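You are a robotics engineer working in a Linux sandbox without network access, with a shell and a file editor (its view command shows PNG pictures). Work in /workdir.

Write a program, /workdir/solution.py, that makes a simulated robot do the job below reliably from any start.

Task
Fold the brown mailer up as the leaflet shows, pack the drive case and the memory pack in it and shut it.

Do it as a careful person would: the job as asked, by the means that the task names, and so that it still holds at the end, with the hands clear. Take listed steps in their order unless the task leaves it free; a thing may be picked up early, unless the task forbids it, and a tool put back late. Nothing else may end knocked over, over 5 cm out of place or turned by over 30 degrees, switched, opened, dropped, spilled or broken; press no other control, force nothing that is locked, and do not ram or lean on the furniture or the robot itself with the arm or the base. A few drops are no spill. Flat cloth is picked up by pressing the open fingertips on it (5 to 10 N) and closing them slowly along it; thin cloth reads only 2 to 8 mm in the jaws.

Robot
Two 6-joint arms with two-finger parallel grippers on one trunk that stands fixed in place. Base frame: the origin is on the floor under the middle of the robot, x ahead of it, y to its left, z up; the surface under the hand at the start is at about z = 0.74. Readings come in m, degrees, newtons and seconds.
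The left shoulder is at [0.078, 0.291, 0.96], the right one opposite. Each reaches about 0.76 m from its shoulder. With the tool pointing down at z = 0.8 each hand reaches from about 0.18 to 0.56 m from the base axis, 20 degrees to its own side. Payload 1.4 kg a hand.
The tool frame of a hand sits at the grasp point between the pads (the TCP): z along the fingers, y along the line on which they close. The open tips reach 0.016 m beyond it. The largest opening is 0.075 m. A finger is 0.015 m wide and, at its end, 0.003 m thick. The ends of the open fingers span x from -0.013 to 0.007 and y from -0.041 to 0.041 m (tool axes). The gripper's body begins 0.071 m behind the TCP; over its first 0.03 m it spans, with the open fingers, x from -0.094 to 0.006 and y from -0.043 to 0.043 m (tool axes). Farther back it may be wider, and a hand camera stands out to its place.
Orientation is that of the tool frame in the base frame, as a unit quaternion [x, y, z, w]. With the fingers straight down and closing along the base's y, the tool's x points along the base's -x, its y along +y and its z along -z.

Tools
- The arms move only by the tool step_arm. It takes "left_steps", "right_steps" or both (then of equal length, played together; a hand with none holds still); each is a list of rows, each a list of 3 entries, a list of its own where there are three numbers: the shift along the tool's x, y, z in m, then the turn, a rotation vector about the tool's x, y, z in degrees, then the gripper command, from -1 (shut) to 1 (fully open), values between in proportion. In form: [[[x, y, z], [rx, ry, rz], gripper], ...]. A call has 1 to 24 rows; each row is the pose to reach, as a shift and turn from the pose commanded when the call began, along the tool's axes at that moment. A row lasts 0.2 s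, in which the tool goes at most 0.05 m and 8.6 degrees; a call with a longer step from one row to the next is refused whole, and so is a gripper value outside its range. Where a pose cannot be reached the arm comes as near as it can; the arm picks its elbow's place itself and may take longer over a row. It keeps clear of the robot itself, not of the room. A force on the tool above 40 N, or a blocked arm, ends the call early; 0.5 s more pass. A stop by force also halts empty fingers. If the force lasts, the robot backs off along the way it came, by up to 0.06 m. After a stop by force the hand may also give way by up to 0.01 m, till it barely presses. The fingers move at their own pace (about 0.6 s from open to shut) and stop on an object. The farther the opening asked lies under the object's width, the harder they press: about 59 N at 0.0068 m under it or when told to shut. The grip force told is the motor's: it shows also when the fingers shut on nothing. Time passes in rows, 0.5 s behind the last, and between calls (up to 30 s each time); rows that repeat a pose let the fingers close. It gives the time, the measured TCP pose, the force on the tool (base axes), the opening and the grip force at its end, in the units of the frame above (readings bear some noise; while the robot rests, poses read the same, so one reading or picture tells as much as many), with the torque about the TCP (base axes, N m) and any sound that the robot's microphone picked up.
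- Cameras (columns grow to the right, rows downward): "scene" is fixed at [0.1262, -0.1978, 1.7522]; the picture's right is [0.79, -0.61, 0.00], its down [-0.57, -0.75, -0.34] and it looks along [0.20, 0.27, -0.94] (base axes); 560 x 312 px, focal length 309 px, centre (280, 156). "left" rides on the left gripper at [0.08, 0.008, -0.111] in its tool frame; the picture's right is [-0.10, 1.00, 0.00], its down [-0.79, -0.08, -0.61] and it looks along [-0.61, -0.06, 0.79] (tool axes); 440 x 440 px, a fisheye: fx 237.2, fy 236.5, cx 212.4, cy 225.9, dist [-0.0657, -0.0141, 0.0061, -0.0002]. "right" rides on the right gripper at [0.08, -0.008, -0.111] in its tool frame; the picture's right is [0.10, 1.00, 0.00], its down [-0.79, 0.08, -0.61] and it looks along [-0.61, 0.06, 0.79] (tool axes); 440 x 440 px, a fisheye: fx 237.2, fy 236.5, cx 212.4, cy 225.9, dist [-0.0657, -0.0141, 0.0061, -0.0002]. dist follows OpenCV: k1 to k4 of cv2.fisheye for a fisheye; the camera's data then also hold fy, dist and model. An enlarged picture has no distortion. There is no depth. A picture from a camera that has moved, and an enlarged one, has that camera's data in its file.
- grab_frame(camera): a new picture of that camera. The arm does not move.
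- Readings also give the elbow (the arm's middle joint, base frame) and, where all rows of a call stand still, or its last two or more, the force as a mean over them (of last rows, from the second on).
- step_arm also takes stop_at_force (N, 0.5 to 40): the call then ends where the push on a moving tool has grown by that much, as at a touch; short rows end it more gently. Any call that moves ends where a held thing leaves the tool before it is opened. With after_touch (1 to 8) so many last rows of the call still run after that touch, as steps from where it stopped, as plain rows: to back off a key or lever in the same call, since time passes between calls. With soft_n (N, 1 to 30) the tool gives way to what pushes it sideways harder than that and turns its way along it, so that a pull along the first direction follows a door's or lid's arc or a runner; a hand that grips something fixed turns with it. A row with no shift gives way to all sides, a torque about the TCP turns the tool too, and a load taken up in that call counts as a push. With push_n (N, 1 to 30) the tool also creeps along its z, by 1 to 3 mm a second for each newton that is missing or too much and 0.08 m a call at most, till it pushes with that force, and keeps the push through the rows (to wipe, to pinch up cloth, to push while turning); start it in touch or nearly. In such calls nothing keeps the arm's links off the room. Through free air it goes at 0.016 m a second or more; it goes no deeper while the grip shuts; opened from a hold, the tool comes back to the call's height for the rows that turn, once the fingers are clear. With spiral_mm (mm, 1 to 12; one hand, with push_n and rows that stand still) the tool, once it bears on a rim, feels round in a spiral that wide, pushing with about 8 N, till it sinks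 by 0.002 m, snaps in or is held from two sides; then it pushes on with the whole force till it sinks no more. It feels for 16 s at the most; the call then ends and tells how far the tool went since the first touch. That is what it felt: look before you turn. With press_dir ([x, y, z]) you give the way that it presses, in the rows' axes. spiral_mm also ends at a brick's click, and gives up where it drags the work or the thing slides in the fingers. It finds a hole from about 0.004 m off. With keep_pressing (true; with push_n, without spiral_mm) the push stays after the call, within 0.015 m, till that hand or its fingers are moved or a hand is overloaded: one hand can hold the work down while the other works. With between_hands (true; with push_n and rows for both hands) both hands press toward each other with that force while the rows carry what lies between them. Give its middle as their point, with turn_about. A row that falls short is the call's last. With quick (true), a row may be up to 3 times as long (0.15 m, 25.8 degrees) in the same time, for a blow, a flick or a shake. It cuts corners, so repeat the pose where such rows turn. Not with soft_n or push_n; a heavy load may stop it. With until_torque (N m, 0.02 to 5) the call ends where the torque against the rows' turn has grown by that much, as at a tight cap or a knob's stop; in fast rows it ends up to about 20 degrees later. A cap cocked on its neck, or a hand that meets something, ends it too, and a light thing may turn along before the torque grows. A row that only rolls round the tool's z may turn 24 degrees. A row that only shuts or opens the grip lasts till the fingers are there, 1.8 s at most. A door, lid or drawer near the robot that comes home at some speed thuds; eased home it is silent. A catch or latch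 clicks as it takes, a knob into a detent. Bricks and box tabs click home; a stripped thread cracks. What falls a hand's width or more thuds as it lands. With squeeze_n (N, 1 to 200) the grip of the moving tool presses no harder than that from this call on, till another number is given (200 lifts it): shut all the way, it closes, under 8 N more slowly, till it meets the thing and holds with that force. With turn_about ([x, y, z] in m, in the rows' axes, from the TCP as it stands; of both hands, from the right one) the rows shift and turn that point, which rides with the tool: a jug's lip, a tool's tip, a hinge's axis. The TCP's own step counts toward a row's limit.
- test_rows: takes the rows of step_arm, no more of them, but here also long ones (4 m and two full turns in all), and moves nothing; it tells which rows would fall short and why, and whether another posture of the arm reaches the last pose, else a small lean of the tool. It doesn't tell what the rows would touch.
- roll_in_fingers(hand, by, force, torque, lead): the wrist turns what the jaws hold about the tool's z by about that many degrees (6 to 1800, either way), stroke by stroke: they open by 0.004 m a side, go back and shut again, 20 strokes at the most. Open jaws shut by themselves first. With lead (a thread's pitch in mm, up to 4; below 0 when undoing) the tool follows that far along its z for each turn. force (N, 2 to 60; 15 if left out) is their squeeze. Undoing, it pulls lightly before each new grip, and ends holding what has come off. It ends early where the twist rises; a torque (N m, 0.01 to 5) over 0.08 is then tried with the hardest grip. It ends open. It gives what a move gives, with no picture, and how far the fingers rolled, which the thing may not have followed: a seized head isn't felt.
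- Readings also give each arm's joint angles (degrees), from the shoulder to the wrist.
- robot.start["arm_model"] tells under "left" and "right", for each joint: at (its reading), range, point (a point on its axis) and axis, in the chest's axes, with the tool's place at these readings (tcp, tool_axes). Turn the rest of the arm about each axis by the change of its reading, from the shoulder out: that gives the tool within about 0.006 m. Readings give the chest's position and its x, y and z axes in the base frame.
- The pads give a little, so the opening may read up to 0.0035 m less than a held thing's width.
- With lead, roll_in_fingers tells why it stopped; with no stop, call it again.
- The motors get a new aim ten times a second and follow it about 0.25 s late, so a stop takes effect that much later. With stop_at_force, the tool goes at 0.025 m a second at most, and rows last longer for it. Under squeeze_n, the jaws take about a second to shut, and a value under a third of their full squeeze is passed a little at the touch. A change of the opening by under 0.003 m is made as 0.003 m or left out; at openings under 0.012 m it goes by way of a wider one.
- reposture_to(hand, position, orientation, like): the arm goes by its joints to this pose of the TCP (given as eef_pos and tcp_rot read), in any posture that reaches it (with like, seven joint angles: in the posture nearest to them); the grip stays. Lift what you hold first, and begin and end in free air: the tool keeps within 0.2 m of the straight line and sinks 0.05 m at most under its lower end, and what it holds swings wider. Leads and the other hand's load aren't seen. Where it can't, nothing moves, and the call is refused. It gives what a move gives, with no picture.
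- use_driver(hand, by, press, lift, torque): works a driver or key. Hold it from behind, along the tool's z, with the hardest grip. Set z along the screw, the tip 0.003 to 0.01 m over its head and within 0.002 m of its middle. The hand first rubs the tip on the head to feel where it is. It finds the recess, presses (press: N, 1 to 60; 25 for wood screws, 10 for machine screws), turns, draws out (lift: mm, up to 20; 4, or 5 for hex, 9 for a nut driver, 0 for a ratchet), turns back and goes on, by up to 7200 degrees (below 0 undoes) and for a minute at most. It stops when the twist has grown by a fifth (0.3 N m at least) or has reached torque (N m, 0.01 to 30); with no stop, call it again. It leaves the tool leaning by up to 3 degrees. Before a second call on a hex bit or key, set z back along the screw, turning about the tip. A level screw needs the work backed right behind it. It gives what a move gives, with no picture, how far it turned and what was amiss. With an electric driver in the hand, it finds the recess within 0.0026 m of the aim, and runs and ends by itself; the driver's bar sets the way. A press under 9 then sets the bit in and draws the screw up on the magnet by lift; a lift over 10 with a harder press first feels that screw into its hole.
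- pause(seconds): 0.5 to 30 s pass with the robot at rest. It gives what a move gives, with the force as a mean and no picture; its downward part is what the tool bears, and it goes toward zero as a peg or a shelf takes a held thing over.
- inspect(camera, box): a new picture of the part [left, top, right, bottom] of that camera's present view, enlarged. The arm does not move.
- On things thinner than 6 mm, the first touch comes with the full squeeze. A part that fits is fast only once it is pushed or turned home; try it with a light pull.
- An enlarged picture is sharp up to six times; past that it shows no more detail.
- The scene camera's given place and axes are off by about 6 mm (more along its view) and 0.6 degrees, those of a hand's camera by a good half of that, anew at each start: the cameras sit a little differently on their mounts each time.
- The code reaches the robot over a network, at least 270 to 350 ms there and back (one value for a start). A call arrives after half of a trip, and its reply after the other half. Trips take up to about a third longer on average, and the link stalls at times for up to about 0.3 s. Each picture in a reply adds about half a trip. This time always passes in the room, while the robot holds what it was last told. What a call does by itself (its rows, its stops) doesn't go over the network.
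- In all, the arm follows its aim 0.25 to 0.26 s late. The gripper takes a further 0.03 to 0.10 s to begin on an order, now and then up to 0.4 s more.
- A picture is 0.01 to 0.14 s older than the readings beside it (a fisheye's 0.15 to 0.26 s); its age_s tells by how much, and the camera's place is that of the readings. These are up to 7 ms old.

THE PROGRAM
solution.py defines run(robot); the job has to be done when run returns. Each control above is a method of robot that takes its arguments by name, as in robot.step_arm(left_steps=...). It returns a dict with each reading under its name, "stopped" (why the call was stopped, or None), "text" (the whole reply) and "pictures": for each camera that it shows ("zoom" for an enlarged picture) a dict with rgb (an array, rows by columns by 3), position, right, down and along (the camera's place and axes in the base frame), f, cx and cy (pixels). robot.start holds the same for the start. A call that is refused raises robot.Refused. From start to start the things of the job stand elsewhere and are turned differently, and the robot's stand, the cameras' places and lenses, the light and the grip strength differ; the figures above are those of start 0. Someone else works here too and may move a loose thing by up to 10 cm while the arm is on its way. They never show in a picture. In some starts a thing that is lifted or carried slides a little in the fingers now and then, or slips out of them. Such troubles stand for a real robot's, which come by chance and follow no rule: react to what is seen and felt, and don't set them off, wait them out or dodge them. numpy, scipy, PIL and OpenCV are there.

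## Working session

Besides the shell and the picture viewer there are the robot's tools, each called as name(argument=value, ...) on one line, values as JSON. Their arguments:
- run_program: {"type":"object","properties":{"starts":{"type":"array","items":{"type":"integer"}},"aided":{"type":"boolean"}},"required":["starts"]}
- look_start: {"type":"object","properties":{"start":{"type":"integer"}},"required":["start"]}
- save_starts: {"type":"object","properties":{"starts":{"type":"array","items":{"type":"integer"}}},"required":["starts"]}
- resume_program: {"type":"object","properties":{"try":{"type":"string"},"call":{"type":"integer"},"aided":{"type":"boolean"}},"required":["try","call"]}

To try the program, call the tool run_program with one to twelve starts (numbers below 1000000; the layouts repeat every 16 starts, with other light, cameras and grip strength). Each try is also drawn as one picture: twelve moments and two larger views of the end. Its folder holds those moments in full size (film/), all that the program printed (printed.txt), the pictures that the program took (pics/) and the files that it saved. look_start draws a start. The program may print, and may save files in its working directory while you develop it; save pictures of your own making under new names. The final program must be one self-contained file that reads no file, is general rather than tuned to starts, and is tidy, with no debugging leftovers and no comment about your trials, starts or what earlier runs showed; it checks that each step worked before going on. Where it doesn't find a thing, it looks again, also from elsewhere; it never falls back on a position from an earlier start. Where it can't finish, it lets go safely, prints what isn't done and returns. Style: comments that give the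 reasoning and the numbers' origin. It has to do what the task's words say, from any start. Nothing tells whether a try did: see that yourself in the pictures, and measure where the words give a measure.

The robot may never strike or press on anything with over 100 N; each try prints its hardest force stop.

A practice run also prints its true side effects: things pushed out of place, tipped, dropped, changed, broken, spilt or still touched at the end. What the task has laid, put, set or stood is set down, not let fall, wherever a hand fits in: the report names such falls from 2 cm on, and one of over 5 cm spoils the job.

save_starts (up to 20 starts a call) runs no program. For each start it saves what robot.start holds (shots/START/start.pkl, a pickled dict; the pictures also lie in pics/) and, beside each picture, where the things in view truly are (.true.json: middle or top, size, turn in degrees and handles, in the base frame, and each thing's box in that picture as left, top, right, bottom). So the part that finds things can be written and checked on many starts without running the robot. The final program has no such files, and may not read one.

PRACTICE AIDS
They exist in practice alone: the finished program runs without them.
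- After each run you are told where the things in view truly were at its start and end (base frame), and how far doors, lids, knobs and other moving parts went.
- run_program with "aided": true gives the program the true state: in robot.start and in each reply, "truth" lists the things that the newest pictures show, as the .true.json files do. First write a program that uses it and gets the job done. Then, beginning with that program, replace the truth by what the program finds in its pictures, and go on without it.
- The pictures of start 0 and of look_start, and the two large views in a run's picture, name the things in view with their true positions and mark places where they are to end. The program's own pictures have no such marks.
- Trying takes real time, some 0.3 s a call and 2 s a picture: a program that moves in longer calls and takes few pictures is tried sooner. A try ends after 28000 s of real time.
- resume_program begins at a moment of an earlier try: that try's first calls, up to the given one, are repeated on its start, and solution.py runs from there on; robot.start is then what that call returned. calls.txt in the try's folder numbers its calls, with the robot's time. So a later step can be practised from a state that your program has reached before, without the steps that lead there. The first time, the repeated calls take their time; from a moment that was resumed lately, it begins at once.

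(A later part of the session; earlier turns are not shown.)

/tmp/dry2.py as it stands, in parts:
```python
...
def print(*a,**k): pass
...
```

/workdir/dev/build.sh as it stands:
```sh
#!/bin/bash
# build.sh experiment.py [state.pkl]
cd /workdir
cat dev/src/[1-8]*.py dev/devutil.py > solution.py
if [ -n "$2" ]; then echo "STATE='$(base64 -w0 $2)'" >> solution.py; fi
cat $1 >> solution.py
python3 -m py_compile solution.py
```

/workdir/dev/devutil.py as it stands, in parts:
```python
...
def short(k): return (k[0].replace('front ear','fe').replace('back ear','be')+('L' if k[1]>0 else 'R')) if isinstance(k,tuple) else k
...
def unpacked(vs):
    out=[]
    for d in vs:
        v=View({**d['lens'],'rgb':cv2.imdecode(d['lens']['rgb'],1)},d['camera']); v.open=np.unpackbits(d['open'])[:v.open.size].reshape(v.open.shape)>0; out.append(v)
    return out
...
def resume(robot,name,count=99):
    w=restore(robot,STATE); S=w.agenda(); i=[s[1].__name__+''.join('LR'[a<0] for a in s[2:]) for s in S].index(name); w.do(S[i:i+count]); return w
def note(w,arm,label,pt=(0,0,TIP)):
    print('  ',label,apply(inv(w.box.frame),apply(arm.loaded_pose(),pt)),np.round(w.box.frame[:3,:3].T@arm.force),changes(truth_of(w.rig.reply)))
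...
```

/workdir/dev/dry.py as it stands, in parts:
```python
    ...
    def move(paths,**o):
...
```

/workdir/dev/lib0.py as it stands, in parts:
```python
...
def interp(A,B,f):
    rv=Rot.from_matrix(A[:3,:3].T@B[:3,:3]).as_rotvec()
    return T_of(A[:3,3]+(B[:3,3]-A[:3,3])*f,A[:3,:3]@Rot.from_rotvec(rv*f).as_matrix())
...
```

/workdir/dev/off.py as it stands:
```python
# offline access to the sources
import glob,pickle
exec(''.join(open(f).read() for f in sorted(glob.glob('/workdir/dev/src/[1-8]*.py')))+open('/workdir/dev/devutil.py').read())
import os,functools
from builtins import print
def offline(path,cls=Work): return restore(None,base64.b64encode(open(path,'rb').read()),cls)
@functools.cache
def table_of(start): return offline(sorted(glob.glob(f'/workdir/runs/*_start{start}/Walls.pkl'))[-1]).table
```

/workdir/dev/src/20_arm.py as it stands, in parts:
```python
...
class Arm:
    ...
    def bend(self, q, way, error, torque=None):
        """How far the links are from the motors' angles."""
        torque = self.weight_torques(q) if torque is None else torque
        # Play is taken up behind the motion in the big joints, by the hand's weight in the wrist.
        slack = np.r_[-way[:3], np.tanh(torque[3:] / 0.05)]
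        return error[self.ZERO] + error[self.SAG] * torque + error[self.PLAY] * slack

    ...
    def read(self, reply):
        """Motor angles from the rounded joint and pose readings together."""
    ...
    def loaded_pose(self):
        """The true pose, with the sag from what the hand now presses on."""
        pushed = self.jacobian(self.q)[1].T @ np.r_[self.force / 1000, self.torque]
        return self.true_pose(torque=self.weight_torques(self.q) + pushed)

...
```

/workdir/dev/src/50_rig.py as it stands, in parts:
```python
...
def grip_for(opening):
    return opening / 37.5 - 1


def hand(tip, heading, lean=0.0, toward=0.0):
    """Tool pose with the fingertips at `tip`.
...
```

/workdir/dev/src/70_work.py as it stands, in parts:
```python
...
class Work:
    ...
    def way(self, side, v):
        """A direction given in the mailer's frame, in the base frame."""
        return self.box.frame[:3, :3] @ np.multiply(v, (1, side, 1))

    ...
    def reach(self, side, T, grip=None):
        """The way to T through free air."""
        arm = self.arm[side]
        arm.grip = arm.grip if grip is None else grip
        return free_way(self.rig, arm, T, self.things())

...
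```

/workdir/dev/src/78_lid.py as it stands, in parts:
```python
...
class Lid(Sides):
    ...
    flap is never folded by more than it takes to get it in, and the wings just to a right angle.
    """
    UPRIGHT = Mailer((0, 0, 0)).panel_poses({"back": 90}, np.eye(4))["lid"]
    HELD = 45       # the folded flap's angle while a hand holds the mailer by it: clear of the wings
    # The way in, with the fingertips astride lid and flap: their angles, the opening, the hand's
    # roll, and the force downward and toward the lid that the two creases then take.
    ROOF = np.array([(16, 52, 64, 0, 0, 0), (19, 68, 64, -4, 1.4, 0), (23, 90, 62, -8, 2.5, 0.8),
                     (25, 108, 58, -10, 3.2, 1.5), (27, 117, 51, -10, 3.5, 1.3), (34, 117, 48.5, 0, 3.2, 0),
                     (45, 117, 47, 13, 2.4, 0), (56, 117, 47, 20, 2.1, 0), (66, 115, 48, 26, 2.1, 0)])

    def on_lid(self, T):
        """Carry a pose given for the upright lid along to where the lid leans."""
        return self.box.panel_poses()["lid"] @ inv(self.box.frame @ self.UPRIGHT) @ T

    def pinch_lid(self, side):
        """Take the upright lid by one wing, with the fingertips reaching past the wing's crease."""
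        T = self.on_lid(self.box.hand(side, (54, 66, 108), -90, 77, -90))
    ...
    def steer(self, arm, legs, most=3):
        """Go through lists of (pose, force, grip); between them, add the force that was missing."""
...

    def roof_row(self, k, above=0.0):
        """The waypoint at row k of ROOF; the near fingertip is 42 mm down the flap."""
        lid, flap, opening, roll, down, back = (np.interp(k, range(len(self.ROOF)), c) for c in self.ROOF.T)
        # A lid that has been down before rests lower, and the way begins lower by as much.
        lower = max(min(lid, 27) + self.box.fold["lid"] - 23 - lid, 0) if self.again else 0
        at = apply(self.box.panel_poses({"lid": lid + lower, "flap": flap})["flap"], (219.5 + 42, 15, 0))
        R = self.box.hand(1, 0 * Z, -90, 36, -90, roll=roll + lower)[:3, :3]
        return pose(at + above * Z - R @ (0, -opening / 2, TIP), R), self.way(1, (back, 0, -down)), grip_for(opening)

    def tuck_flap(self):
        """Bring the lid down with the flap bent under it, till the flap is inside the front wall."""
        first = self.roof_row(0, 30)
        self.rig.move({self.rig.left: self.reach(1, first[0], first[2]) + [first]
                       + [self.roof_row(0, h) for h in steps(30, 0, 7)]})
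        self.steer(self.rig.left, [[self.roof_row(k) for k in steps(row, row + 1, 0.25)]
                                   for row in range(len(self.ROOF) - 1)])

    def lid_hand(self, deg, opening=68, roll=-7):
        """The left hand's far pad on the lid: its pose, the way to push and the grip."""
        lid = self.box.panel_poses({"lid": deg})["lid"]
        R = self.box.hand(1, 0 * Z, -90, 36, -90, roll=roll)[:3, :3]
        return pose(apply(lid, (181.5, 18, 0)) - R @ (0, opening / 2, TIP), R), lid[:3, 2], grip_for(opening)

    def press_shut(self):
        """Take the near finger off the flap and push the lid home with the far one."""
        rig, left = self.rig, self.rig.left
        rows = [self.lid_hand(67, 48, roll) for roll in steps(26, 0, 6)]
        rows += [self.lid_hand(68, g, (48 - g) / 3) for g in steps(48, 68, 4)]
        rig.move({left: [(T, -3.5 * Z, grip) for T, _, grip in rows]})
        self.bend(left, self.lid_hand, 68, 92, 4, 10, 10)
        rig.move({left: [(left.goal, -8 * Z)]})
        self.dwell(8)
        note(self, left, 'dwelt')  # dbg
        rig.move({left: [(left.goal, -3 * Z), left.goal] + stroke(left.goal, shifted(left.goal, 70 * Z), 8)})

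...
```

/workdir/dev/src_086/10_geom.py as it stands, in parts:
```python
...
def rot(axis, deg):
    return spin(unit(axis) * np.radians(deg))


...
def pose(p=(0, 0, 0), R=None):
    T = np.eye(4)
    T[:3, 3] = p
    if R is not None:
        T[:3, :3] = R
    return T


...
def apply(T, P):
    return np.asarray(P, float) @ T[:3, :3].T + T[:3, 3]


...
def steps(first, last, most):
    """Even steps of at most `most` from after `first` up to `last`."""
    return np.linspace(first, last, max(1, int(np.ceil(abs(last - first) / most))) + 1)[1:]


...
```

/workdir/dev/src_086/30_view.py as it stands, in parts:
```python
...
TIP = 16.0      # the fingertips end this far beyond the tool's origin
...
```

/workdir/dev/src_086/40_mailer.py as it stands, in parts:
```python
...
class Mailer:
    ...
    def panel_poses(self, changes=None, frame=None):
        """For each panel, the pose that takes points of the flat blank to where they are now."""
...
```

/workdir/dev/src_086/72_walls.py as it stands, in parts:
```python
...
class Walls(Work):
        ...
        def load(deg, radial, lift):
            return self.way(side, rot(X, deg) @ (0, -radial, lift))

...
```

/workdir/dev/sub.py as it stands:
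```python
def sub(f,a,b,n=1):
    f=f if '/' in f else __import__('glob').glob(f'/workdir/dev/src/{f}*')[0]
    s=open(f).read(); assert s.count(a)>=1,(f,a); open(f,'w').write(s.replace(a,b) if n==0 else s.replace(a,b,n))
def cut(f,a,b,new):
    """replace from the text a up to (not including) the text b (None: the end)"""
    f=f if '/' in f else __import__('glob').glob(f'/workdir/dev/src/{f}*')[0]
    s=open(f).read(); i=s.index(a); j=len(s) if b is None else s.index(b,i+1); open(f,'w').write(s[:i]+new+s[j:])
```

```bash
cd /workdir; cat runs/091_start111/out.txt | cut -c1-170
```

```text
L1 NoneType.run_really+2 [408.3 -11.6   7.3] err [-0.6 -0.8  0.3] lid:0(-0) q 0.87 | front=89 back=89 feL=90 beL=90 outerL=90 topL=81 innerL=98 feR=90 outerR=90 topR=80 i
over memory pack [ 291.2 -359.   -47.5] 0.77 [ 0.3  0.8 -0.3]
   memory pack 43.2 [-162.7 -329.1    2.5] [-3.  1.  4.] 
L2 Job.put+16 [408.1 -11.4   7.3] err [-0.7 -0.7  0.2]  q 0.85 | 
   over [  4.4 -28.5  28.6] [ 2.  1. -1.] 
   down [  2.3 -28.5   5.3] [-1.  1.  3.] 
L3 Job.lies_inside+4 [407.8 -12.1   7.3] err [-1.3 -0.9  0.3]  q 0.85 | 
  in box memory pack [  4.3 -29.8 179.7] 0.751 0
  in box drive case [-53.4 332.4 179.7] 0.748 0
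inside [  4.6 -28.9   0. ] 0.7 [-0.9  0.   0.5]
--- drop t=657 call 47
over drive case [313.2 311.8   7.5] 0.83 [-1.9 -0.4  0.7]
   drive case 37.699999999999996 [-51.6 332.7   1.6] [ 1. -0. -1.] beR=90
search drive case [374.1 179.4 -70. ] 0.76
--- pack_drive t=687 call 65
shift drive case [374.1 179.4 -70. ] [380. 244. -10.]
over drive case [378.2 183.5 -69.5] 0.79 [-1.5  0.6  0.7]
   drive case 37.699999999999996 [ -4.5 196.4   0.3] [-1.  1.  1.] 
stopped: stopped in row 4 (left hand): the held thing left the tool; the commanded pose is now the measured one
Trouble in packing the drive case: stopped in row 4 (left hand): the held thing left the tool; the commanded pose is now the measured one.
  TROUBLE at ['pack_drive', 'put', 'shift', 'lay_on_table', 'move'] call 76
adrift left [-0.   0.3 -0.2  0.2  0.2  0. ] [ 0.2  1.  -0.8  0.7  0.4  0.2]
adrift right [ 0.  -0.3  0.7 -0.3  0.2  0.2] [ 0.3  0.8 -0.4  0.3  0.4  0.5]
L4 Job.lies_inside+4 [408.6 -11.7   7.1] err [-0.6 -0.1  0.1]  q 0.79 | 
  in box memory pack [  4.2 -29.4 179.8] 0.751 0
  in box drive case [-10.5 198.3 103.8] 0.748 0
inside [ -0.7 -21.2 138.3] 0.26 [  35.8 -216.8   34.6]
search drive case [369.6 180.9 -69.5] 0.76
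shift drive case [369.6 180.9 -69.5] [368. 244. -10.]
over drive case [373.9 184.5 -68.5] 0.75 [-0.8  0.5  0.7]
   drive case 37.699999999999996 [ -9.7 198.8   0.5] [-0.  1. -0.] 
   down [ -9.4 257.7   1.2] [ 0. -1.  6.] 
over drive case [365.5 242.1 -10.5] 0.77 [-2.3 -0.9 -0.3]
   drive case 37.6 [ -9.4 255.    1.8] [-1.  0.  0.] 
L5 Job.put+16 [408.1 -11.    7. ] err [-1.3  0.7  0.2]  q 0.76 | 
   over [  8.7 -24.   35.5] [-4.  4.  0.] 
   down [ 10.9 -27.1  27. ] [ 1. -1.  0.] 
L6 Job.lies_inside+4 [408.4 -12.1   7.2] err [-1.1 -0.4  0.4]  q 0.79 | 
  in box memory pack [  4.1 -29.1 180. ] 0.751 0
  in box drive case [  7.7 -24.5  90. ] 0.768 0
inside [  8.  -23.3  90. ] 0.68 [-0.7  0.9  0.4]
--- fold_flap t=808 call 141
L7 Job.square_up+11 [417.3   0.4   0. ] err [-1.  -0.5  0.4]  q 0.87 | 
L8 Job.fold_flap+11 [418.6  -0.1  -0.5] err [-0.4 -0.9 -0.3] lid:0(+1) q 0.86 | 
   dwelt [117.6 -22.4 152.5] [-1. -0.  2.] flap=107
   26 [109.5  69.4 100.1] [-3. -0.  2.] 
L9 Job.hand_over+4 [423.8  -0.9  -0.3] err [-0.3 -1.9 -0.1] lid:2(+2) flap:37(-7) q 0.82 | flap=44
--- fold_wingL t=861 call 163
   bent 150 149 F1.9 [ 42.5  35.4 106.6] [-0.  2. -0.] wingL=151
   dwelt 31.3 [ 39.9  34.7 106.8] [-1.  1.  0.] 
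L10 Job.fold_wing+14 [421.4  -0.5   0.5] err [ 0.2 -1.1 -0.1] lid:1(+2) flap:47(+2) wingL:89(+1) q 0.8 | wingL=88
--- fold_wingR t=886 call 178
L11 Job.hand_over+4 [421.3  -2.3   0.2] err [-0.9 -2.9 -0.4] lid:1(+2) flap:44(+0) q 0.86 | 
   bent 150 152 F1.4 [ 38.1 -32.3 107.3] [-3. -1.  1.] wingR=146
   dwelt 31.3 [ 39.3 -33.8 107.5] [-2. -1.  2.] wingR=148
L12 Job.fold_wing+14 [422.   -0.2   0.3] err [ 0.9 -0.6 -0.2] lid:2(+2) flap:46(+2) wingR:82(-5) q 0.84 | wingR=87
--- shut t=929 call 200
   [-1.   1.2 -3.4] [ 23.5  23.8 176.6] [ 1. -2.  7.] lid=9 flap=48
   [-0.2 -0.5 -3.1] [  4.2  25.5 169.2] [-0. -2.  6.] back=91 lid=19
   [-2.3  0.1 -5.1] [ -7.3  24.9 164.3] [ 1. -3.  6.] lid=25 flap=43
   [ 1.  -0.1 -2.9] [-23.   25.1 153.5] [-1. -1.  6.] lid=36 flap=36
   [ 1.8  0.  -1.6] [-23.8  25.  152.2] [-1. -1.  6.] 
L13 Job.review+2 [419.9   1.    0.5] err [-1.3  0.6  0.3] lid:23(+4) q 0.83 | lid=19 flap=49
   [ 4.  -2.5  4.5] [  8.9  17.6 159.4] [ 1. -0.  1.] lid=24 flap=65
   [-2.2 -0.7 -3.6] [  9.4  15.7 144.1] [-2.  2.  2.] flap=88
   [ 3.  -0.2 -1.7] [  6.1  15.2 127.5] [-4.  1.  4.] lid=29 flap=105
   [ 3.5 -0.9  1.6] [  4.6  16.  117.6] [-5.  2.  3.] lid=33 flap=117
   [-0.5  1.6 -1.4] [  0.8  13.4 115.8] [ 2. -1.  3.] 
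   [-2.5  2.1 -3.3] [ -7.   12.9 107. ] [ 2. -1.  3.] lid=41 flap=120
   [-3.   1.8 -6.2] [-12.6  13.2  95.2] [ 0. -1.  3.] lid=50
   [-1.3  1.4 -5.7] [-18.   13.6  80.9] [-2.  1.  6.] lid=64
L14 Job.shut+15 [421.2   1.    0.2] err [-0.1  0.4  0.1] lid:67(+3) flap:107(-11) q 0.85 | 
   bent 92 85 F10.0 [-31.6  13.8  73.6] [-0.  3. 13.] front=91 lid=86 flap=54
   dwelt [-33.9  13.8  73. ] [-1.  0.  9.] 
L15 Job.review+2 [419.4   0.2   0.2] err [-1.8 -1.   0.1] lid:57(+3) flap:49(-7) q 0.82 | lid=53 flap=56
Trouble in shutting the lid: the lid does not stay shut.
  TROUBLE at ['shut'] call 245
L16 Job.shut+3 [419.4   0.2   0.3] err [-1.8 -1.   0.2] lid:57(+4) flap:51(-5) q 0.83 | 
L17 Job.review+2 [419.4   1.9   0.4] err [-1.9  0.7  0.3] lid:56(+2) q 0.87 | 
   [ 6.8 -5.   8.1] [-41.9  20.1 116.9] [-1.  1.  0.] flap=65
   [-0.6  0.6 -1.7] [-26.7  14.4 104. ] [-3.  1.  1.] lid=59 flap=88
   [7.  2.8 0.3] [-24.8  12.2  90.6] [-5.  2.  3.] lid=65 flap=96
   [ 6.6 -1.4 -0.2] [-21.7  16.5  85. ] [-6.  3.  4.] back=89 lid=68 flap=93
   [ 2.7 -1.2 -0.6] [-19.4  16.2  86.1] [-0.  0.  3.] 
   [ 3.4 -3.5  1.4] [-21.2  18.5  84.5] [-3.  2.  3.] 
   [ 4.5 -3.4  1.9] [-21.6  18.4  82.5] [-4.  4.  2.] 
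   [ 4.4 -2.3 -2.9] [-23.7  17.3  78. ] [-5.  5.  5.] lid=72 flap=90
L18 Job.shut+15 [429.2   3.7  -4.6] err [-1.1  0.7  0.3] lid:73(+1) flap:88(-2) q 0.89 | 
Trouble in shutting the lid: the flap did not go in.
  TROUBLE at ['shut'] call 272
L19 Job.shut+3 [429.1   6.1  -4.6] err [-1.  -0.7  0. ] lid:56(+2) flap:67(-3) q 0.82 | lid=54 flap=70
L20 Job.review+2 [429.5   8.4  -4.7] err [-0.6  1.6 -0. ] lid:54(+1) q 0.81 | 
   [ 6.2 -4.6  8.9] [-40.2  19.1 118.2] [-2.  0.  1.] 
   [-0.3  2.3 -1.7] [-25.9  12.7 105.9] [-3.  0.  2.] lid=57 flap=90
   [7.2 0.8 0.5] [-24.3  13.6  92. ] [-5.  1.  2.] lid=63 flap=97
   [ 7.3 -2.8  0.8] [-22.   17.2  85.6] [-7.  2.  4.] lid=66
   [ 1.5 -3.5  0.4] [-18.   18.4  86.7] [-1.  1.  3.] flap=95
   [ 2.  -3.4  1.3] [-19.5  18.2  86.2] [-2.  1.  2.] 
   [ 3.1 -4.   1.6] [-20.   18.7  84.4] [-5.  3.  1.] 
   [ 2.4 -2.2 -5.8] [-21.9  17.   81. ] [-8.  7.  8.] lid=70 flap=92
L21 Job.shut+15 [440.9   8.3 -10.4] err [-1.2  0.6  0.4] lid:71(+1) flap:90(-2) q 0.9 | 
Trouble in shutting the lid: the flap did not go in.
  TROUBLE at ['shut'] call 301
L22 Job.shut+3 [440.7  12.3 -10.4] err [-1.4 -0.2  0.1] lid:56(+2) flap:66(-4) q 0.87 | lid=54 flap=70
L23 Job.review+2 [440.7  14.3 -10.5] err [-1.4  1.8 -0. ] lid:54(+1) q 0.85 | 
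   [ 6.  -3.   8.8] [-39.7  16.8 119. ] [-1.  0.  0.] 
   [-0.7  1.4 -1. ] [-25.2  13.8 105.8] [-3.  1.  1.] flap=92
   [4.2 0.4 1.3] [-21.   13.8  91.8] [-4.  0.  1.] lid=61 flap=104
   [ 1.  -0.  -1.4] [-15.4  14.8  88.3] [-3. -0.  2.] flap=114
   [ 2.8 -1.7  3.5] [-19.1  16.2  84.1] [ 1. -1.  1.] lid=65 flap=109
   [ 0.2 -1.9  0.3] [-17.6  16.8  87.7] [-1. -0. -1.] lid=62 flap=114
   [-1.7 -0.5 -2.2] [-14.8  15.8  88.8] [-4.  2.  1.] flap=118
   [-3.3  0.1 -4.5] [-16.   15.5  79.7] [ 1. -1. -0.] lid=68 flap=116
L24 Job.shut+15 [443.9  13.3 -11.7] err [ 0.1  0.4 -0.1] lid:69(+0) flap:120(+4) q 0.89 | 
   bent 92 91 F4.4 [-36.8  18.2  67.5] [-1.  1.  4.] lid=92 flap=88
   dwelt [-34.9  17.4  68.5] [0. 1. 9.] 
L25 Job.review+2 [443.   14.  -11.6] err [-1.1 -0.2 -0.3] lid:88(-4) flap:92(+4) q 0.91 | 
The mailer is folded, packed and shut.
```

```bash
cd /workdir; for d in runs/085_* runs/086_start105 runs/089_start11[357]; do echo "$d"; sed -n '/--- shut/,$p' $d/out.txt | grep -B3 -A2 "shut+1[0-9]" | head -6 | cut -c1-130; done
```

```text
runs/085_start100
   [-8.3  1.2 -3.1] [ -0.6  13.6 107.3] [ 3. -1.  1.] lid=33
   [-7.4  2.4 -9. ] [-7.7 12.5 98.6] [ 2. -1.  3.] lid=42
   [4.4 2.  3.1] [-23.4  13.1  72.7] [ 2. -1.  4.] lid=72 flap=112
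L35 Job.shut+15 [419.4  -4.3   1.5] err [-0.9 -0.5  0.3] lid:76(+3) flap:116(+4) q 0.86 | 
   bent 92 92 F3.1 [-38.8  22.3  66.5] [-0.  2.  5.] lid=91 flap=88
   dwelt [-36.3  19.8  67.5] [ 1.  1. 11.] 
runs/085_start101
   [-6.9  3.1 -3.9] [ -2.5  11.7 107.7] [ 1. -1.  3.] lid=35 flap=127
   [-6.7  3.1 -9.6] [-8.7 11.8 98.9] [1. 0. 3.] lid=43
   [ 3.2  3.9 -0.7] [-22.4  11.1  76.1] [ 1. -1.  4.] lid=70 flap=116
L35 Job.shut+15 [421.2  -0.9   1.6] err [-0.1  0.1  0.5] lid:73(+3) flap:119(+3) q 0.88 | 
   bent 92 91 F5.8 [-33.2  17.3  67.8] [1. 0. 5.] lid=91 flap=88
   dwelt [-31.9  15.4  68.9] [ 1. -0. 10.] 
runs/085_start102
   [-6.3  1.  -3.1] [ -2.9  13.9 107.1] [2. 0. 2.] lid=35 flap=126
   [-5.8  1.8 -9.1] [-9.4 13.1 98.5] [2. 0. 2.] lid=43
   [ 4.3  1.6 -0.6] [-23.4  13.5  76.2] [-2.  2.  6.] lid=68 flap=117
L35 Job.shut+15 [422.    3.4   1.4] err [-1.4  0.1  0.5] lid:72(+3) flap:110(-7) q 0.82 | 
   bent 92 91 F5.2 [-33.5  15.2  67.6] [1. 1. 5.] lid=91 flap=88
   dwelt [-32.5  13.8  68.3] [ 1.  2. 11.] 
runs/085_start104
   [-4.7  1.2 -3.3] [ -3.9  13.6 107.8] [ 1. -1.  3.] lid=36
   [-6.8  1.5 -8.1] [-8.  13.3 98. ] [1. 0. 3.] lid=42 flap=127
   [3.6 1.3 1.3] [-22.3  13.8  74.7] [ 0. -0.  5.] lid=70 flap=116
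L36 Job.shut+15 [421.   -1.1   1.7] err [-0.9 -0.2  0. ] lid:73(+3) flap:114(-2) q 0.84 | 
   bent 92 91 F6.1 [-31.1  16.1  67.6] [1. 1. 7.] lid=91 flap=88
   dwelt [-32.1  16.8  67.4] [-0.  2. 10.] 
runs/085_start106
   [-5.2  0.7 -2.4] [ -4.1  14.2 106.2] [ 1. -0.  2.] lid=38
   [-6.1  1.5 -8.5] [-9.3 13.3 97.8] [ 2. -0.  4.] lid=46
   [4.1 1.4 1.9] [-23.3  13.7  73.4] [ 0. -1.  4.] lid=72 flap=113
L36 Job.shut+15 [416.1  -1.5   1.4] err [-1.5  0.9  0.5] lid:75(+3) flap:109(-4) q 0.87 | 
   bent 92 92 F3.6 [-38.  21.  67.] [0. 2. 5.] lid=91 flap=88
   dwelt [-36.1  19.8  68.1] [ 1.  2. 10.] 
runs/085_start107
   [-6.4  2.  -2.5] [ -2.6  12.8 106.6] [1. 0. 2.] lid=35
   [-7.3  2.6 -9.7] [-7.9 12.2 99.3] [3. 1. 3.] lid=42
   [ 2.2  3.2 -1.5] [-21.2  11.9  77.2] [ 3. -1.  5.] lid=69 flap=115
L36 Job.shut+15 [421.2   0.9   1.7] err [ 0.7 -0.4  0.1] lid:72(+3) flap:102(-13) q 0.85 | 
   bent 92 91 F4.9 [-34.1  16.3  67.5] [1. 1. 7.] lid=91 flap=88
   dwelt [-33.8  16.5  67.5] [0. 1. 8.] 
runs/085_start108
   [-3.2  0.3 -0.7] [ -6.2  14.7 104.4] [ 2. -0.  2.] lid=39
   [-4.   0.5 -6.7] [-11.4  14.5  95.9] [-0.  2.  5.] lid=47
   [ 0.7  0.8 -3.3] [-20.   14.2  78.6] [-3.  4.  7.] lid=63 flap=122
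L37 Job.shut+15 [425.    4.    0.9] err [-0.3  1.4  0.6] lid:67(+3) flap:122(+1) q 0.78 | 
   bent 92 86 F10.0 [-29.7  14.7  72.3] [ 1.  1. 12.] lid=86 flap=58
   dwelt [-30.4  14.   72.5] [ 1. -1.  9.] 
runs/085_start109
   [-4.7  1.8 -2.8] [ -4.3  13.1 106.9] [1. 0. 1.] lid=36 flap=126
   [-5.9  2.4 -9.9] [-9.2 12.5 99.4] [2. 1. 4.] lid=44
   [5.8 0.9 2.9] [-24.8  14.2  72.8] [1. 0. 2.] lid=73 flap=113
L36 Job.shut+15 [420.2   2.2   0.7] err [-1.2  0.5  0.2] lid:76(+3) flap:109(-4) q 0.8 | 
   bent 92 91 F3.2 [-37.2  21.6  68.2] [-0.  2.  6.] lid=91 flap=88
   dwelt [-36.5  20.7  69.2] [ 0.  2. 11.] 
runs/085_start111
runs/085_start114
   [-3.5  1.3 -1.8] [ -5.8  13.7 105.7] [2. 0. 3.] lid=40
   [-4.3  1.3 -5.8] [-11.1  13.6  95.1] [1. 0. 2.] lid=47 flap=124
   [-1.9  2.7 -5.6] [-17.3  12.3  81. ] [-2.  2.  7.] lid=61 flap=122
L39 Job.shut+15 [418.3  -1.3   0.7] err [-0.8  0.8  0.2] lid:64(+3) flap:122(-0) q 0.83 | 
   bent 92 87 F10.0 [-31.7  12.7  72. ] [ 1.  1. 11.] lid=85 flap=57
   dwelt [-32.7  12.7  71.8] [-1. -0.  9.] 
runs/086_start105
   [-5.2 -0.6 -2.4] [ -3.9  14.7 106.4] [1. 0. 2.] lid=37 wingL=87
   [-5.8  0.  -5.5] [-9.6 14.  94.9] [2. 1. 2.] lid=46
   [ 1.7  2.4 -0.9] [-21.1  12.9  76.4] [ 1. -0.  4.] lid=68 flap=119
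L39 Job.shut+15 [406.3  -4.5  10.4] err [-0.5  0.5  0.7] lid:71(+3) flap:117(-2) q 0.87 | 
   bent 92 91 F5.3 [-33.3  17.4  67.7] [-0.  1.  7.] lid=91 flap=88
   dwelt [-31.9  16.2  68.4] [ 0.  1. 10.] 
runs/089_start113
   [-2.3 -1.5 -2.9] [ -6.8  16.4 106.9] [ 2. -1.  1.] lid=38
   [-3.1 -1.3 -9. ] [-12.1  16.3  98.4] [1. 2. 5.] lid=46
   [ 5.5 -0.5 -0.9] [-24.6  15.6  76.4] [0. 0. 5.] lid=69 flap=112
L39 Job.shut+15 [404.8  33.3   1. ] err [ 0.6 -0.1 -0.1] lid:73(+3) flap:110(-2) q 0.89 | 
   bent 92 91 F6.4 [-40.   20.2  68. ] [-0. -1.  3.] lid=91 flap=89
   dwelt [-37.6  19.7  67.5] [1. 0. 7.] 
runs/089_start115
   [-4.2  2.6 -3.6] [ -4.6  12.5 107.8] [1. 0. 2.] lid=37
   [-4.7  3.7 -9. ] [-10.2  11.5  98.6] [ 1. -1.  4.] lid=45 flap=123
   [4.2 2.  0.2] [-23.1  12.9  75.6] [-2.  1.  4.] lid=68 flap=115
L36 Job.shut+15 [410.5  16.8  -1.6] err [-1.   0.5  0.1] lid:71(+3) flap:114(-1) q 0.86 | 
   bent 92 91 F5.0 [-31.6  14.   67.7] [2. 0. 7.] lid=91 flap=88
   dwelt [-32.6  13.   67.7] [ 1.  0. 11.] 
runs/089_start117
   [-7.1 -0.3 -2.7] [ -2.4  14.4 106.4] [ 1. -0.  3.] lid=36
   [-7.2  0.9 -7.8] [-8.5 13.1 96.8] [2. 1. 4.] lid=45 wingR=89
   [ 1.1  2.3 -0.9] [-20.7  12.8  76.1] [ 3. -1.  4.] lid=69 flap=118
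L41 Job.shut+15 [417.4 -17.5   7.9] err [-0.5 -1.2  0.8] lid:72(+3) flap:119(+0) q 0.8 | 
   bent 92 91 F5.0 [-34.6  18.3  67.6] [0. 1. 6.] lid=91 flap=88
   dwelt [-32.8  16.5  68.5] [ 1.  0. 11.] 
```

```bash
cd /workdir; export OMP_NUM_THREADS=1; cat dev/fv.py; cat > /tmp/v.py <<'E'
import sys
exec(open('/workdir/dev/off.py').read())
rows=[]
for f in sys.argv[1:]:
    d=pickle.load(open(f,'rb')); vs=unpacked(d['views'])
    ims=[cv2.resize(v.rgb,(500,500)) for v in vs]; ims=[np.zeros((500,500,3),np.uint8)]*(3-len(ims))+ims
    rows.append(np.hstack(ims)); print(f,{short(k):v for k,v in d.get('fold',{}).items()})
cv2.imwrite('/tmp/v.png',np.vstack(rows)[...,::-1])
E
cp /tmp/v.py dev/v.py; python3 dev/v.py runs/091_start111/look14.pkl runs/085_start114/look39.pkl runs/085_start109/look36.pkl
```

```text
# fv.py run/start/n ... : picture + classes + true outline (cyan) and fitted (red)
exec(open('/workdir/dev/off.py').read())
import sys
rows=[]; cls='-c' in sys.argv; hands='-h' in sys.argv
for a in [a for a in sys.argv[1:] if a[0]!='-']:
    r,s,n=a.split('/'); d=pickle.load(open(f'/workdir/runs/{r}_start{s}/look{n}.pkl','rb')); b=Mailer((0,0,0)); b.__dict__.update(d['box']); views=unpacked(d['views'])[hands:]
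    t=Mailer(b.place if d['place'] is None else d['place']); t.pivot=b.pivot; t.fold.update(b.fold); t.fold.update({k:v for k,v in d['fold'].items() if k!='floor' or k in d['folds']})
    try: fit_really(b,views,d['folds'],table_of(s))
    except Failed: pass
    tiles=[]
    for v in views:
        img=v.rgb[...,::-1].copy()
        for bx,c in ((t,(255,255,0)),(b,(0,0,255))):
            o=Outline(bx,[v],[],table_of(s)); m=o.mask(v,o.corners(o.prior)[0])
            cv2.drawContours(img,cv2.findContours(m,cv2.RETR_LIST,cv2.CHAIN_APPROX_NONE)[0],-1,c,1)
        cl=np.full(v.rgb.shape,60,np.uint8); cl[v.mat]=(0,120,0); cl[v.grey]=(200,200,200); cl[v.card]=(0,140,250); cl[~v.open]//=2
        for im in (img,cl)[:1+cls]: tiles.append(cv2.resize(im,(int(im.shape[1]*330/im.shape[0]),330)))
    rows.append(np.hstack(tiles))
W=max(r.shape[1] for r in rows); cv2.imwrite('/workdir/pics/m.png',np.vstack([np.pad(r,((0,0),(0,W-r.shape[1]),(0,0))) for r in rows]))
runs/091_start111/look14.pkl {'floor': 0, 'front': 89.5, 'lid': 63.6, 'flap': 118.2, 'feL': 89.5, 'outerL': 89.6, 'topL': 81.1, 'innerL': 98.1, 'wingL': 88.4, 'feR': 90.0, 'outerR': 90.4, 'topR': 79.8, 'innerR': 99.4, 'wingR': 88.9}
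runs/085_start114/look39.pkl {'floor': 0, 'front': 90.5, 'lid': 60.9, 'flap': 122.0, 'topL': 80.2, 'innerL': 99.0, 'wingL': 88.3, 'feR': 90.0, 'beR': 90.0, 'outerR': 90.4, 'topR': 83.0, 'innerR': 97.3, 'wingR': 89.1}
runs/085_start109/look36.pkl {'floor': 0, 'front': 90.1, 'lid': 72.6, 'flap': 113.3, 'feL': 89.5, 'topL': 80.2, 'wingL': 88.6, 'feR': 90.0, 'beR': 90.0, 'outerR': 90.4, 'topR': 85.5, 'innerR': 94.9, 'wingR': 88.4}
```

View /tmp/v.png

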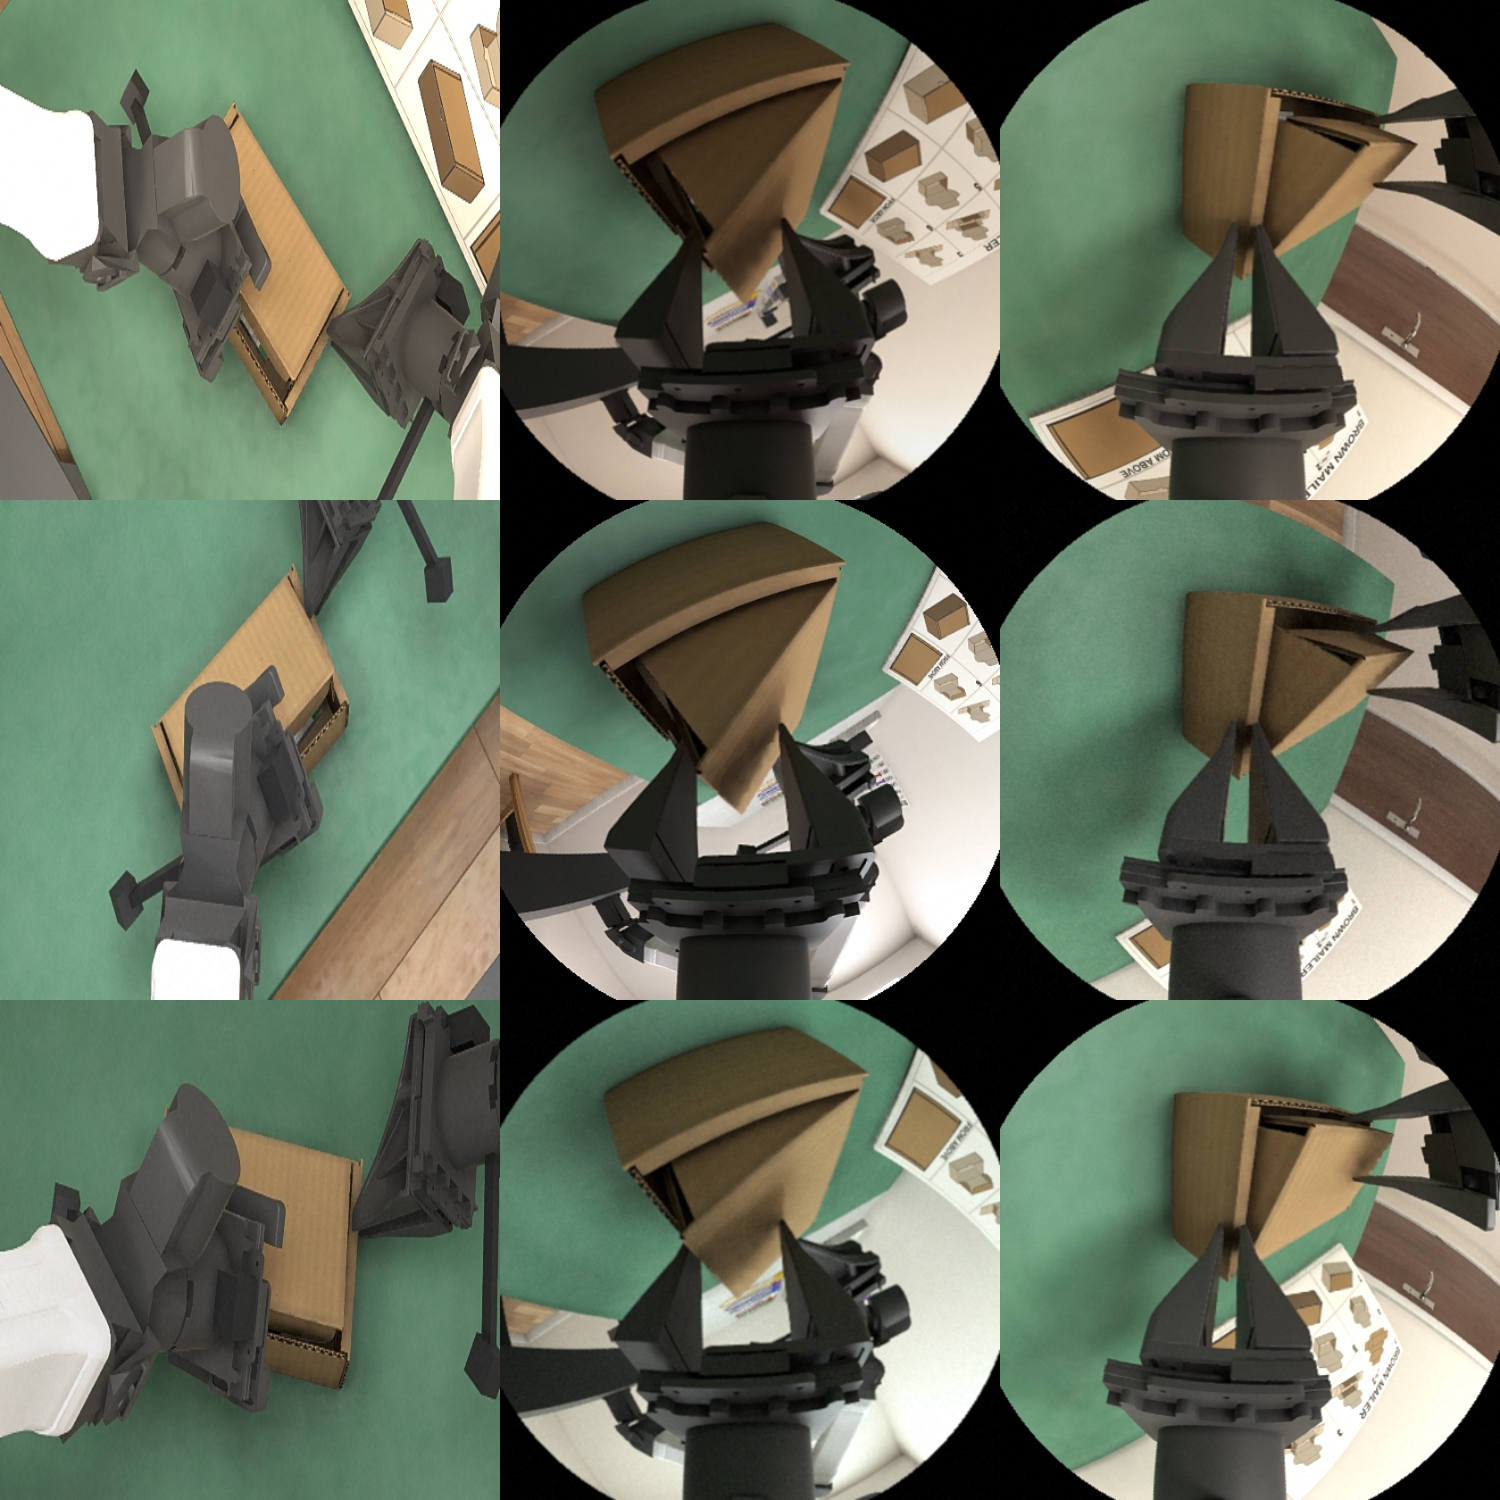

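```bash
cd /workdir; export OMP_NUM_THREADS=1; python3 - <<'E'
exec(open('dev/sub.py').read())
sub('78',"(45, 117, 47, 13, 2.4, 0), (56, 117, 47, 20, 2.1, 0), (66, 115, 48, 26, 2.1, 0)])","(45, 117, 47, 13, 3, 0), (56, 117, 47, 20, 3, 0), (66, 115, 48, 26, 2.5, 0)])")
cut('78','    def roof_row(','    def lid_hand','''    def roof_row(self, k, above=0.0):
        """The waypoint at row k of ROOF; the near fingertip is 42 mm down the flap."""
        lid, flap, opening, roll, down, back = (np.interp(k, range(len(self.ROOF)), c) for c in self.ROOF.T)
        # A lid that has been down before rests lower, and so the way begins lower. But past 58
        # degrees the flap would not swing over the front wall, and the push takes it 8 degrees on.
        lower = max(min(lid + self.box.fold["lid"] - 23, 50, self.box.fold["lid"] + 4) - lid, 0) if self.again else 0
        at = apply(self.box.panel_poses({"lid": lid + lower, "flap": flap})["flap"], (219.5 + 42, 15, 0))
        R = self.box.hand(1, 0 * Z, -90, 36, -90, roll=roll + lower)[:3, :3]
        return (pose(at + above * Z - R @ (0, -opening / 2, TIP), R),
                self.way(1, rot(-Y, 1.5 * lower) @ (back, 0, -down)), grip_for(opening))

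    def tuck_flap(self):
        """Bring the lid down with the flap bent under it, till the flap is well inside the front wall."""
        rig, left = self.rig, self.rig.left
        first = self.roof_row(0, 30)
        rig.move({left: self.reach(1, first[0], first[2]) + [first] + [self.roof_row(0, h) for h in steps(30, 0, 7)]})
        self.steer(left, [[self.roof_row(k) for k in steps(row, row + 1, 0.25)] for row in range(len(self.ROOF) - 1)])
        while left.loaded_pose()[2, 3] > left.goal[2, 3] + 0.5 and left.load[2] > -11:
            rig.move({left: [(left.goal, left.load - 0.8 * Z)]})
            note(self, left, 'on')  # dbg

''')
sub('78','''        rows = [self.lid_hand(67, 48, roll) for roll in steps(26, 0, 6)]
        rows += [self.lid_hand(68, g, (48 - g) / 3) for g in steps(48, 68, 4)]
        rig.move({left: [(T, -3.5 * Z, grip) for T, _, grip in rows]})
        self.bend(left, self.lid_hand, 68, 92, 4, 10, 10)
''','''        rows = [self.lid_hand(70 - roll / 10, 48, roll) for roll in steps(26, 0, 6)]
        rows += [self.lid_hand(71, g, (48 - g) / 3) for g in steps(48, 68, 4)]
        force = -0.8 * left.load[2]     # holding the lid takes less than it took to get it there
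        for i in range(0, len(rows), 2):  # dbg
            rig.move({left: [(T, -force * Z, grip) for T, _, grip in rows[i:i + 2]]}); note(self, left, f'roll {force:.1f}')  # dbg
        rows = rows[-1:]  # dbg
        rig.move({left: [(T, -force * Z, grip) for T, _, grip in rows]})
        self.bend(left, self.lid_hand, 71, 92, force, 10, 10)
''')
E
cat > dev/x2.py <<'E'
def run_really(robot): resume(robot,'shut')
E
sed -n '502,506p' runs/091_start111/calls.txt; dev/build.sh dev/x2.py runs/091_start111/shut.pkl; python3 dev/dry.py 0
```

```text
502 929.1 s inspect
503 929.6 s grab_frame
504 930.0 s grab_frame
505 934.7 s step_arm
506 935.7 s step_arm
0 375 mem->[ 320. -284.  250.] {'fold_wing/r/miss': -1}
```

resume_program(try="091_start111", call=504, aided=true)

```text
start 111: the program ran to its end; ended at 1042 s after 60 calls; force stops 0; side effects: none; picture: runs/092_start111/film.png
truly, at the start (base frame, m): brown mailer middle [0.358, -0.137, 0.741], turned -48.0 degrees; drive case middle [0.315, 0.313, 0.748], turned -173.0 degrees; brown mailer inside top [0.361, -0.135, 0.743], turned -48.0 degrees; memory pack middle [0.293, -0.359, 0.748], turned 133.0 degrees; brown mailer left inner wall middle [0.23, 0.005, 0.741], turned to 0.0 degrees (shut 90.0, open 0.0); brown mailer left wall top middle [0.252, -0.02, 0.741], turned to 0.0 degrees (shut 90.0, open 0.0); brown mailer front wall middle [0.295, -0.193, 0.741], turned to 0.0 degrees (shut 90.0, open 0.0); brown mailer left outer wall middle [0.275, -0.045, 0.741], turned to -0.0 degrees (shut 90.0, open 0.0); brown mailer right front ear middle [0.372, -0.277, 0.741], turned to -0.0 degrees (shut 90.0, open 0.0); brown mailer left back ear middle [0.344, 0.003, 0.741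], turned to 0.0 degrees (shut 90.0, open 0.0); brown mailer right outer wall middle [0.44, -0.23, 0.741], turned to -0.0 degrees (shut 90.0, open 0.0); brown mailer left front ear middle [0.22, -0.108, 0.741], turned to -0.0 degrees (shut 90.0, open 0.0); brown mailer right wall top middle [0.463, -0.255, 0.741], turned to 0.0 degrees (shut 90.0, open 0.0); brown mailer left lid wing middle [0.413, 0.052, 0.741], turned to 0.0 degrees (shut 90.0, open 0.0); brown mailer right inner wall middle [0.485, -0.28, 0.741], turned to 0.0 degrees (shut 90.0, open 0.0); brown mailer back wall middle [0.421, -0.081, 0.741], turned to -0.0 degrees (shut 90.0, open 0.0)
truly, at the end (base frame, m): brown mailer middle [0.43, 0.034, 0.741], turned -101.0 degrees; drive case middle [0.398, 0.24, 0.748], turned 163.0 degrees; brown mailer inside top [0.433, 0.033, 0.743], turned -101.0 degrees; memory pack middle [0.433, 0.002, 0.751], turned 170.0 degrees; brown mailer right lid wing middle [0.461, -0.079, 0.855], turned to -0.3 degrees (shut 90.0, open 0.0); brown mailer right wall top middle [0.412, -0.055, 0.803], turned to 79.8 degrees (shut 90.0, open 0.0); brown mailer right outer wall middle [0.411, -0.058, 0.772], turned to 89.6 degrees (shut 90.0, open 0.0); brown mailer left wall top middle [0.447, 0.122, 0.803], turned to 80.8 degrees (shut 90.0, open 0.0); brown mailer right inner wall middle [0.413, -0.051, 0.774], turned to 99.4 degrees (shut 90.0, open 0.0); brown mailer left outer wall middle [0.448, 0.125, 0.772], turned to 89.6 degrees (shut 90.0, open 0.0); brown mailer left inner wall middle [0.446, 0.118, 0.774], turned to 98.4 degrees (shut 90.0, open 0.0); brown mailer left lid wing middle [0.502, 0.126, 0.855], turned to -0.9 degrees (shut 90.0, open 0.0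); brown mailer front wall middle [0.376, 0.044, 0.772], turned to 89.5 degrees (shut 90.0, open 0.0); brown mailer lid middle [0.481, 0.024, 0.855], turned to 0.2 degrees (shut 90.0, open 0.0); brown mailer tuck flap middle [0.48, 0.024, 0.934], turned to -0.1 degrees (shut 90.0, open 0.0); brown mailer back wall middle [0.482, 0.023, 0.772], turned to 90.7 degrees (shut 90.0, open 0.0)
truly, parts that move: brown mailer left inner wall turns from 90 (shut) to 0 (open) degrees: 0 at the start, 0 to 99.8 on the way, 98.4 at the end; brown mailer left wall top turns from 90 (shut) to 0 (open) degrees: 0 at the start, 0 to 80.8 on the way, 80.8 at the end; brown mailer front wall turns from 90 (shut) to 0 (open) degrees: 0 at the start, 0 to 89.5 on the way, 89.5 at the end; brown mailer left outer wall turns from 90 (shut) to 0 (open) degrees: -0 at the start, -0 to 90.1 on the way, 89.6 at the end; brown mailer right front ear turns from 90 (shut) to 0 (open) degrees: -0 at the start, -0 to 89.5 on the way, 89.5 at the end; brown mailer left back ear turns from 90 (shut) to 0 (open) degrees: 0 at the start, 0 to 89.6 on the way, 89.5 at the end; brown mailer right outer wall turns from 90 (shut) to 0 (open) degrees: -0 at the start, -0 to 89.7 on the way, 89.6 at the end; brown mailer left front ear turns from 90 (shut) to 0 (open) degrees: -0 at the start, -0 to 89.6 on the way, 89.5 at the end
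Trouble in shutting the lid: the lid did not stay leaning.
Trouble in shutting the lid: the fingers missed the flap.
Trouble in shutting the lid: the fingers missed the flap.
Trouble in shutting the lid: the fingers missed the flap.
Not done: shutting the lid.
```

```bash
cd /workdir; cat runs/092_start111/out.txt | cut -c1-170
```

```text
--- shut t=0 call 0
   [ -36.8 -117.8   71. ] [ 60.1 142.6 102.2] [-0.  1.  1.] back=91 feL=90 outerL=90 topL=81 innerL=98 outerR=90 topR=80 innerR=99
   [-68.6 -86.9  34.2] [ 73.1 111.5 132. ] [-0.  0.  1.] 
   [-81.2 -78.9  18.9] [ 72.1 103.4 140.3] [-0. -0.  1.] 
   [-88.6 -72.5   8.3] [ 67.   97.  142.2] [-0.  1.  1.] 
   [-88.4 -72.6   8.7] [ 66.8  97.1 141.8] [-0.  1.  1.] 
L1 Job.review+2 [424.   27.  -14.3] err [-0.   0.2  0.1] lid:-5(-6) q 0.72 | 
Trouble in shutting the lid: the lid did not stay leaning.
  TROUBLE at ['shut'] call 15
L2 Job.shut+3 [428.5  31.6 -11.4] err [-0.5 -0.8  0.1] lid:-6(-6) flap:36(+36) q 0.78 | front=90
L3 Job.take_flap+3 [428.5  31.6 -11.4] err [-0.5 -0.8  0.1] lid:-6(-6) flap:47(+47) q 0.77 | 
Trouble in shutting the lid: the fingers missed the flap.
  TROUBLE at ['shut', 'take_flap', 'pinch_flap', 'pinched'] call 28
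L4 Job.shut+3 [428.5  31.5 -11.4] err [-0.5 -0.9  0. ] lid:-6(-6) flap:37(+37) q 0.8 | 
L5 Job.take_flap+3 [428.5  31.6 -11.4] err [-0.5 -0.8  0.1] lid:-6(-6) flap:37(+37) q 0.8 | 
Trouble in shutting the lid: the fingers missed the flap.
  TROUBLE at ['shut', 'take_flap', 'pinch_flap', 'pinched'] call 41
L6 Job.shut+3 [428.3  31.6 -11.4] err [-0.7 -0.8  0. ] lid:-6(-6) flap:46(+46) q 0.79 | 
L7 Job.take_flap+3 [428.3  31.6 -11.4] err [-0.7 -0.8  0. ] lid:-6(-6) flap:47(+47) q 0.79 | 
Trouble in shutting the lid: the fingers missed the flap.
  TROUBLE at ['shut', 'take_flap', 'pinch_flap', 'pinched'] call 54
Not done: shutting the lid.
```

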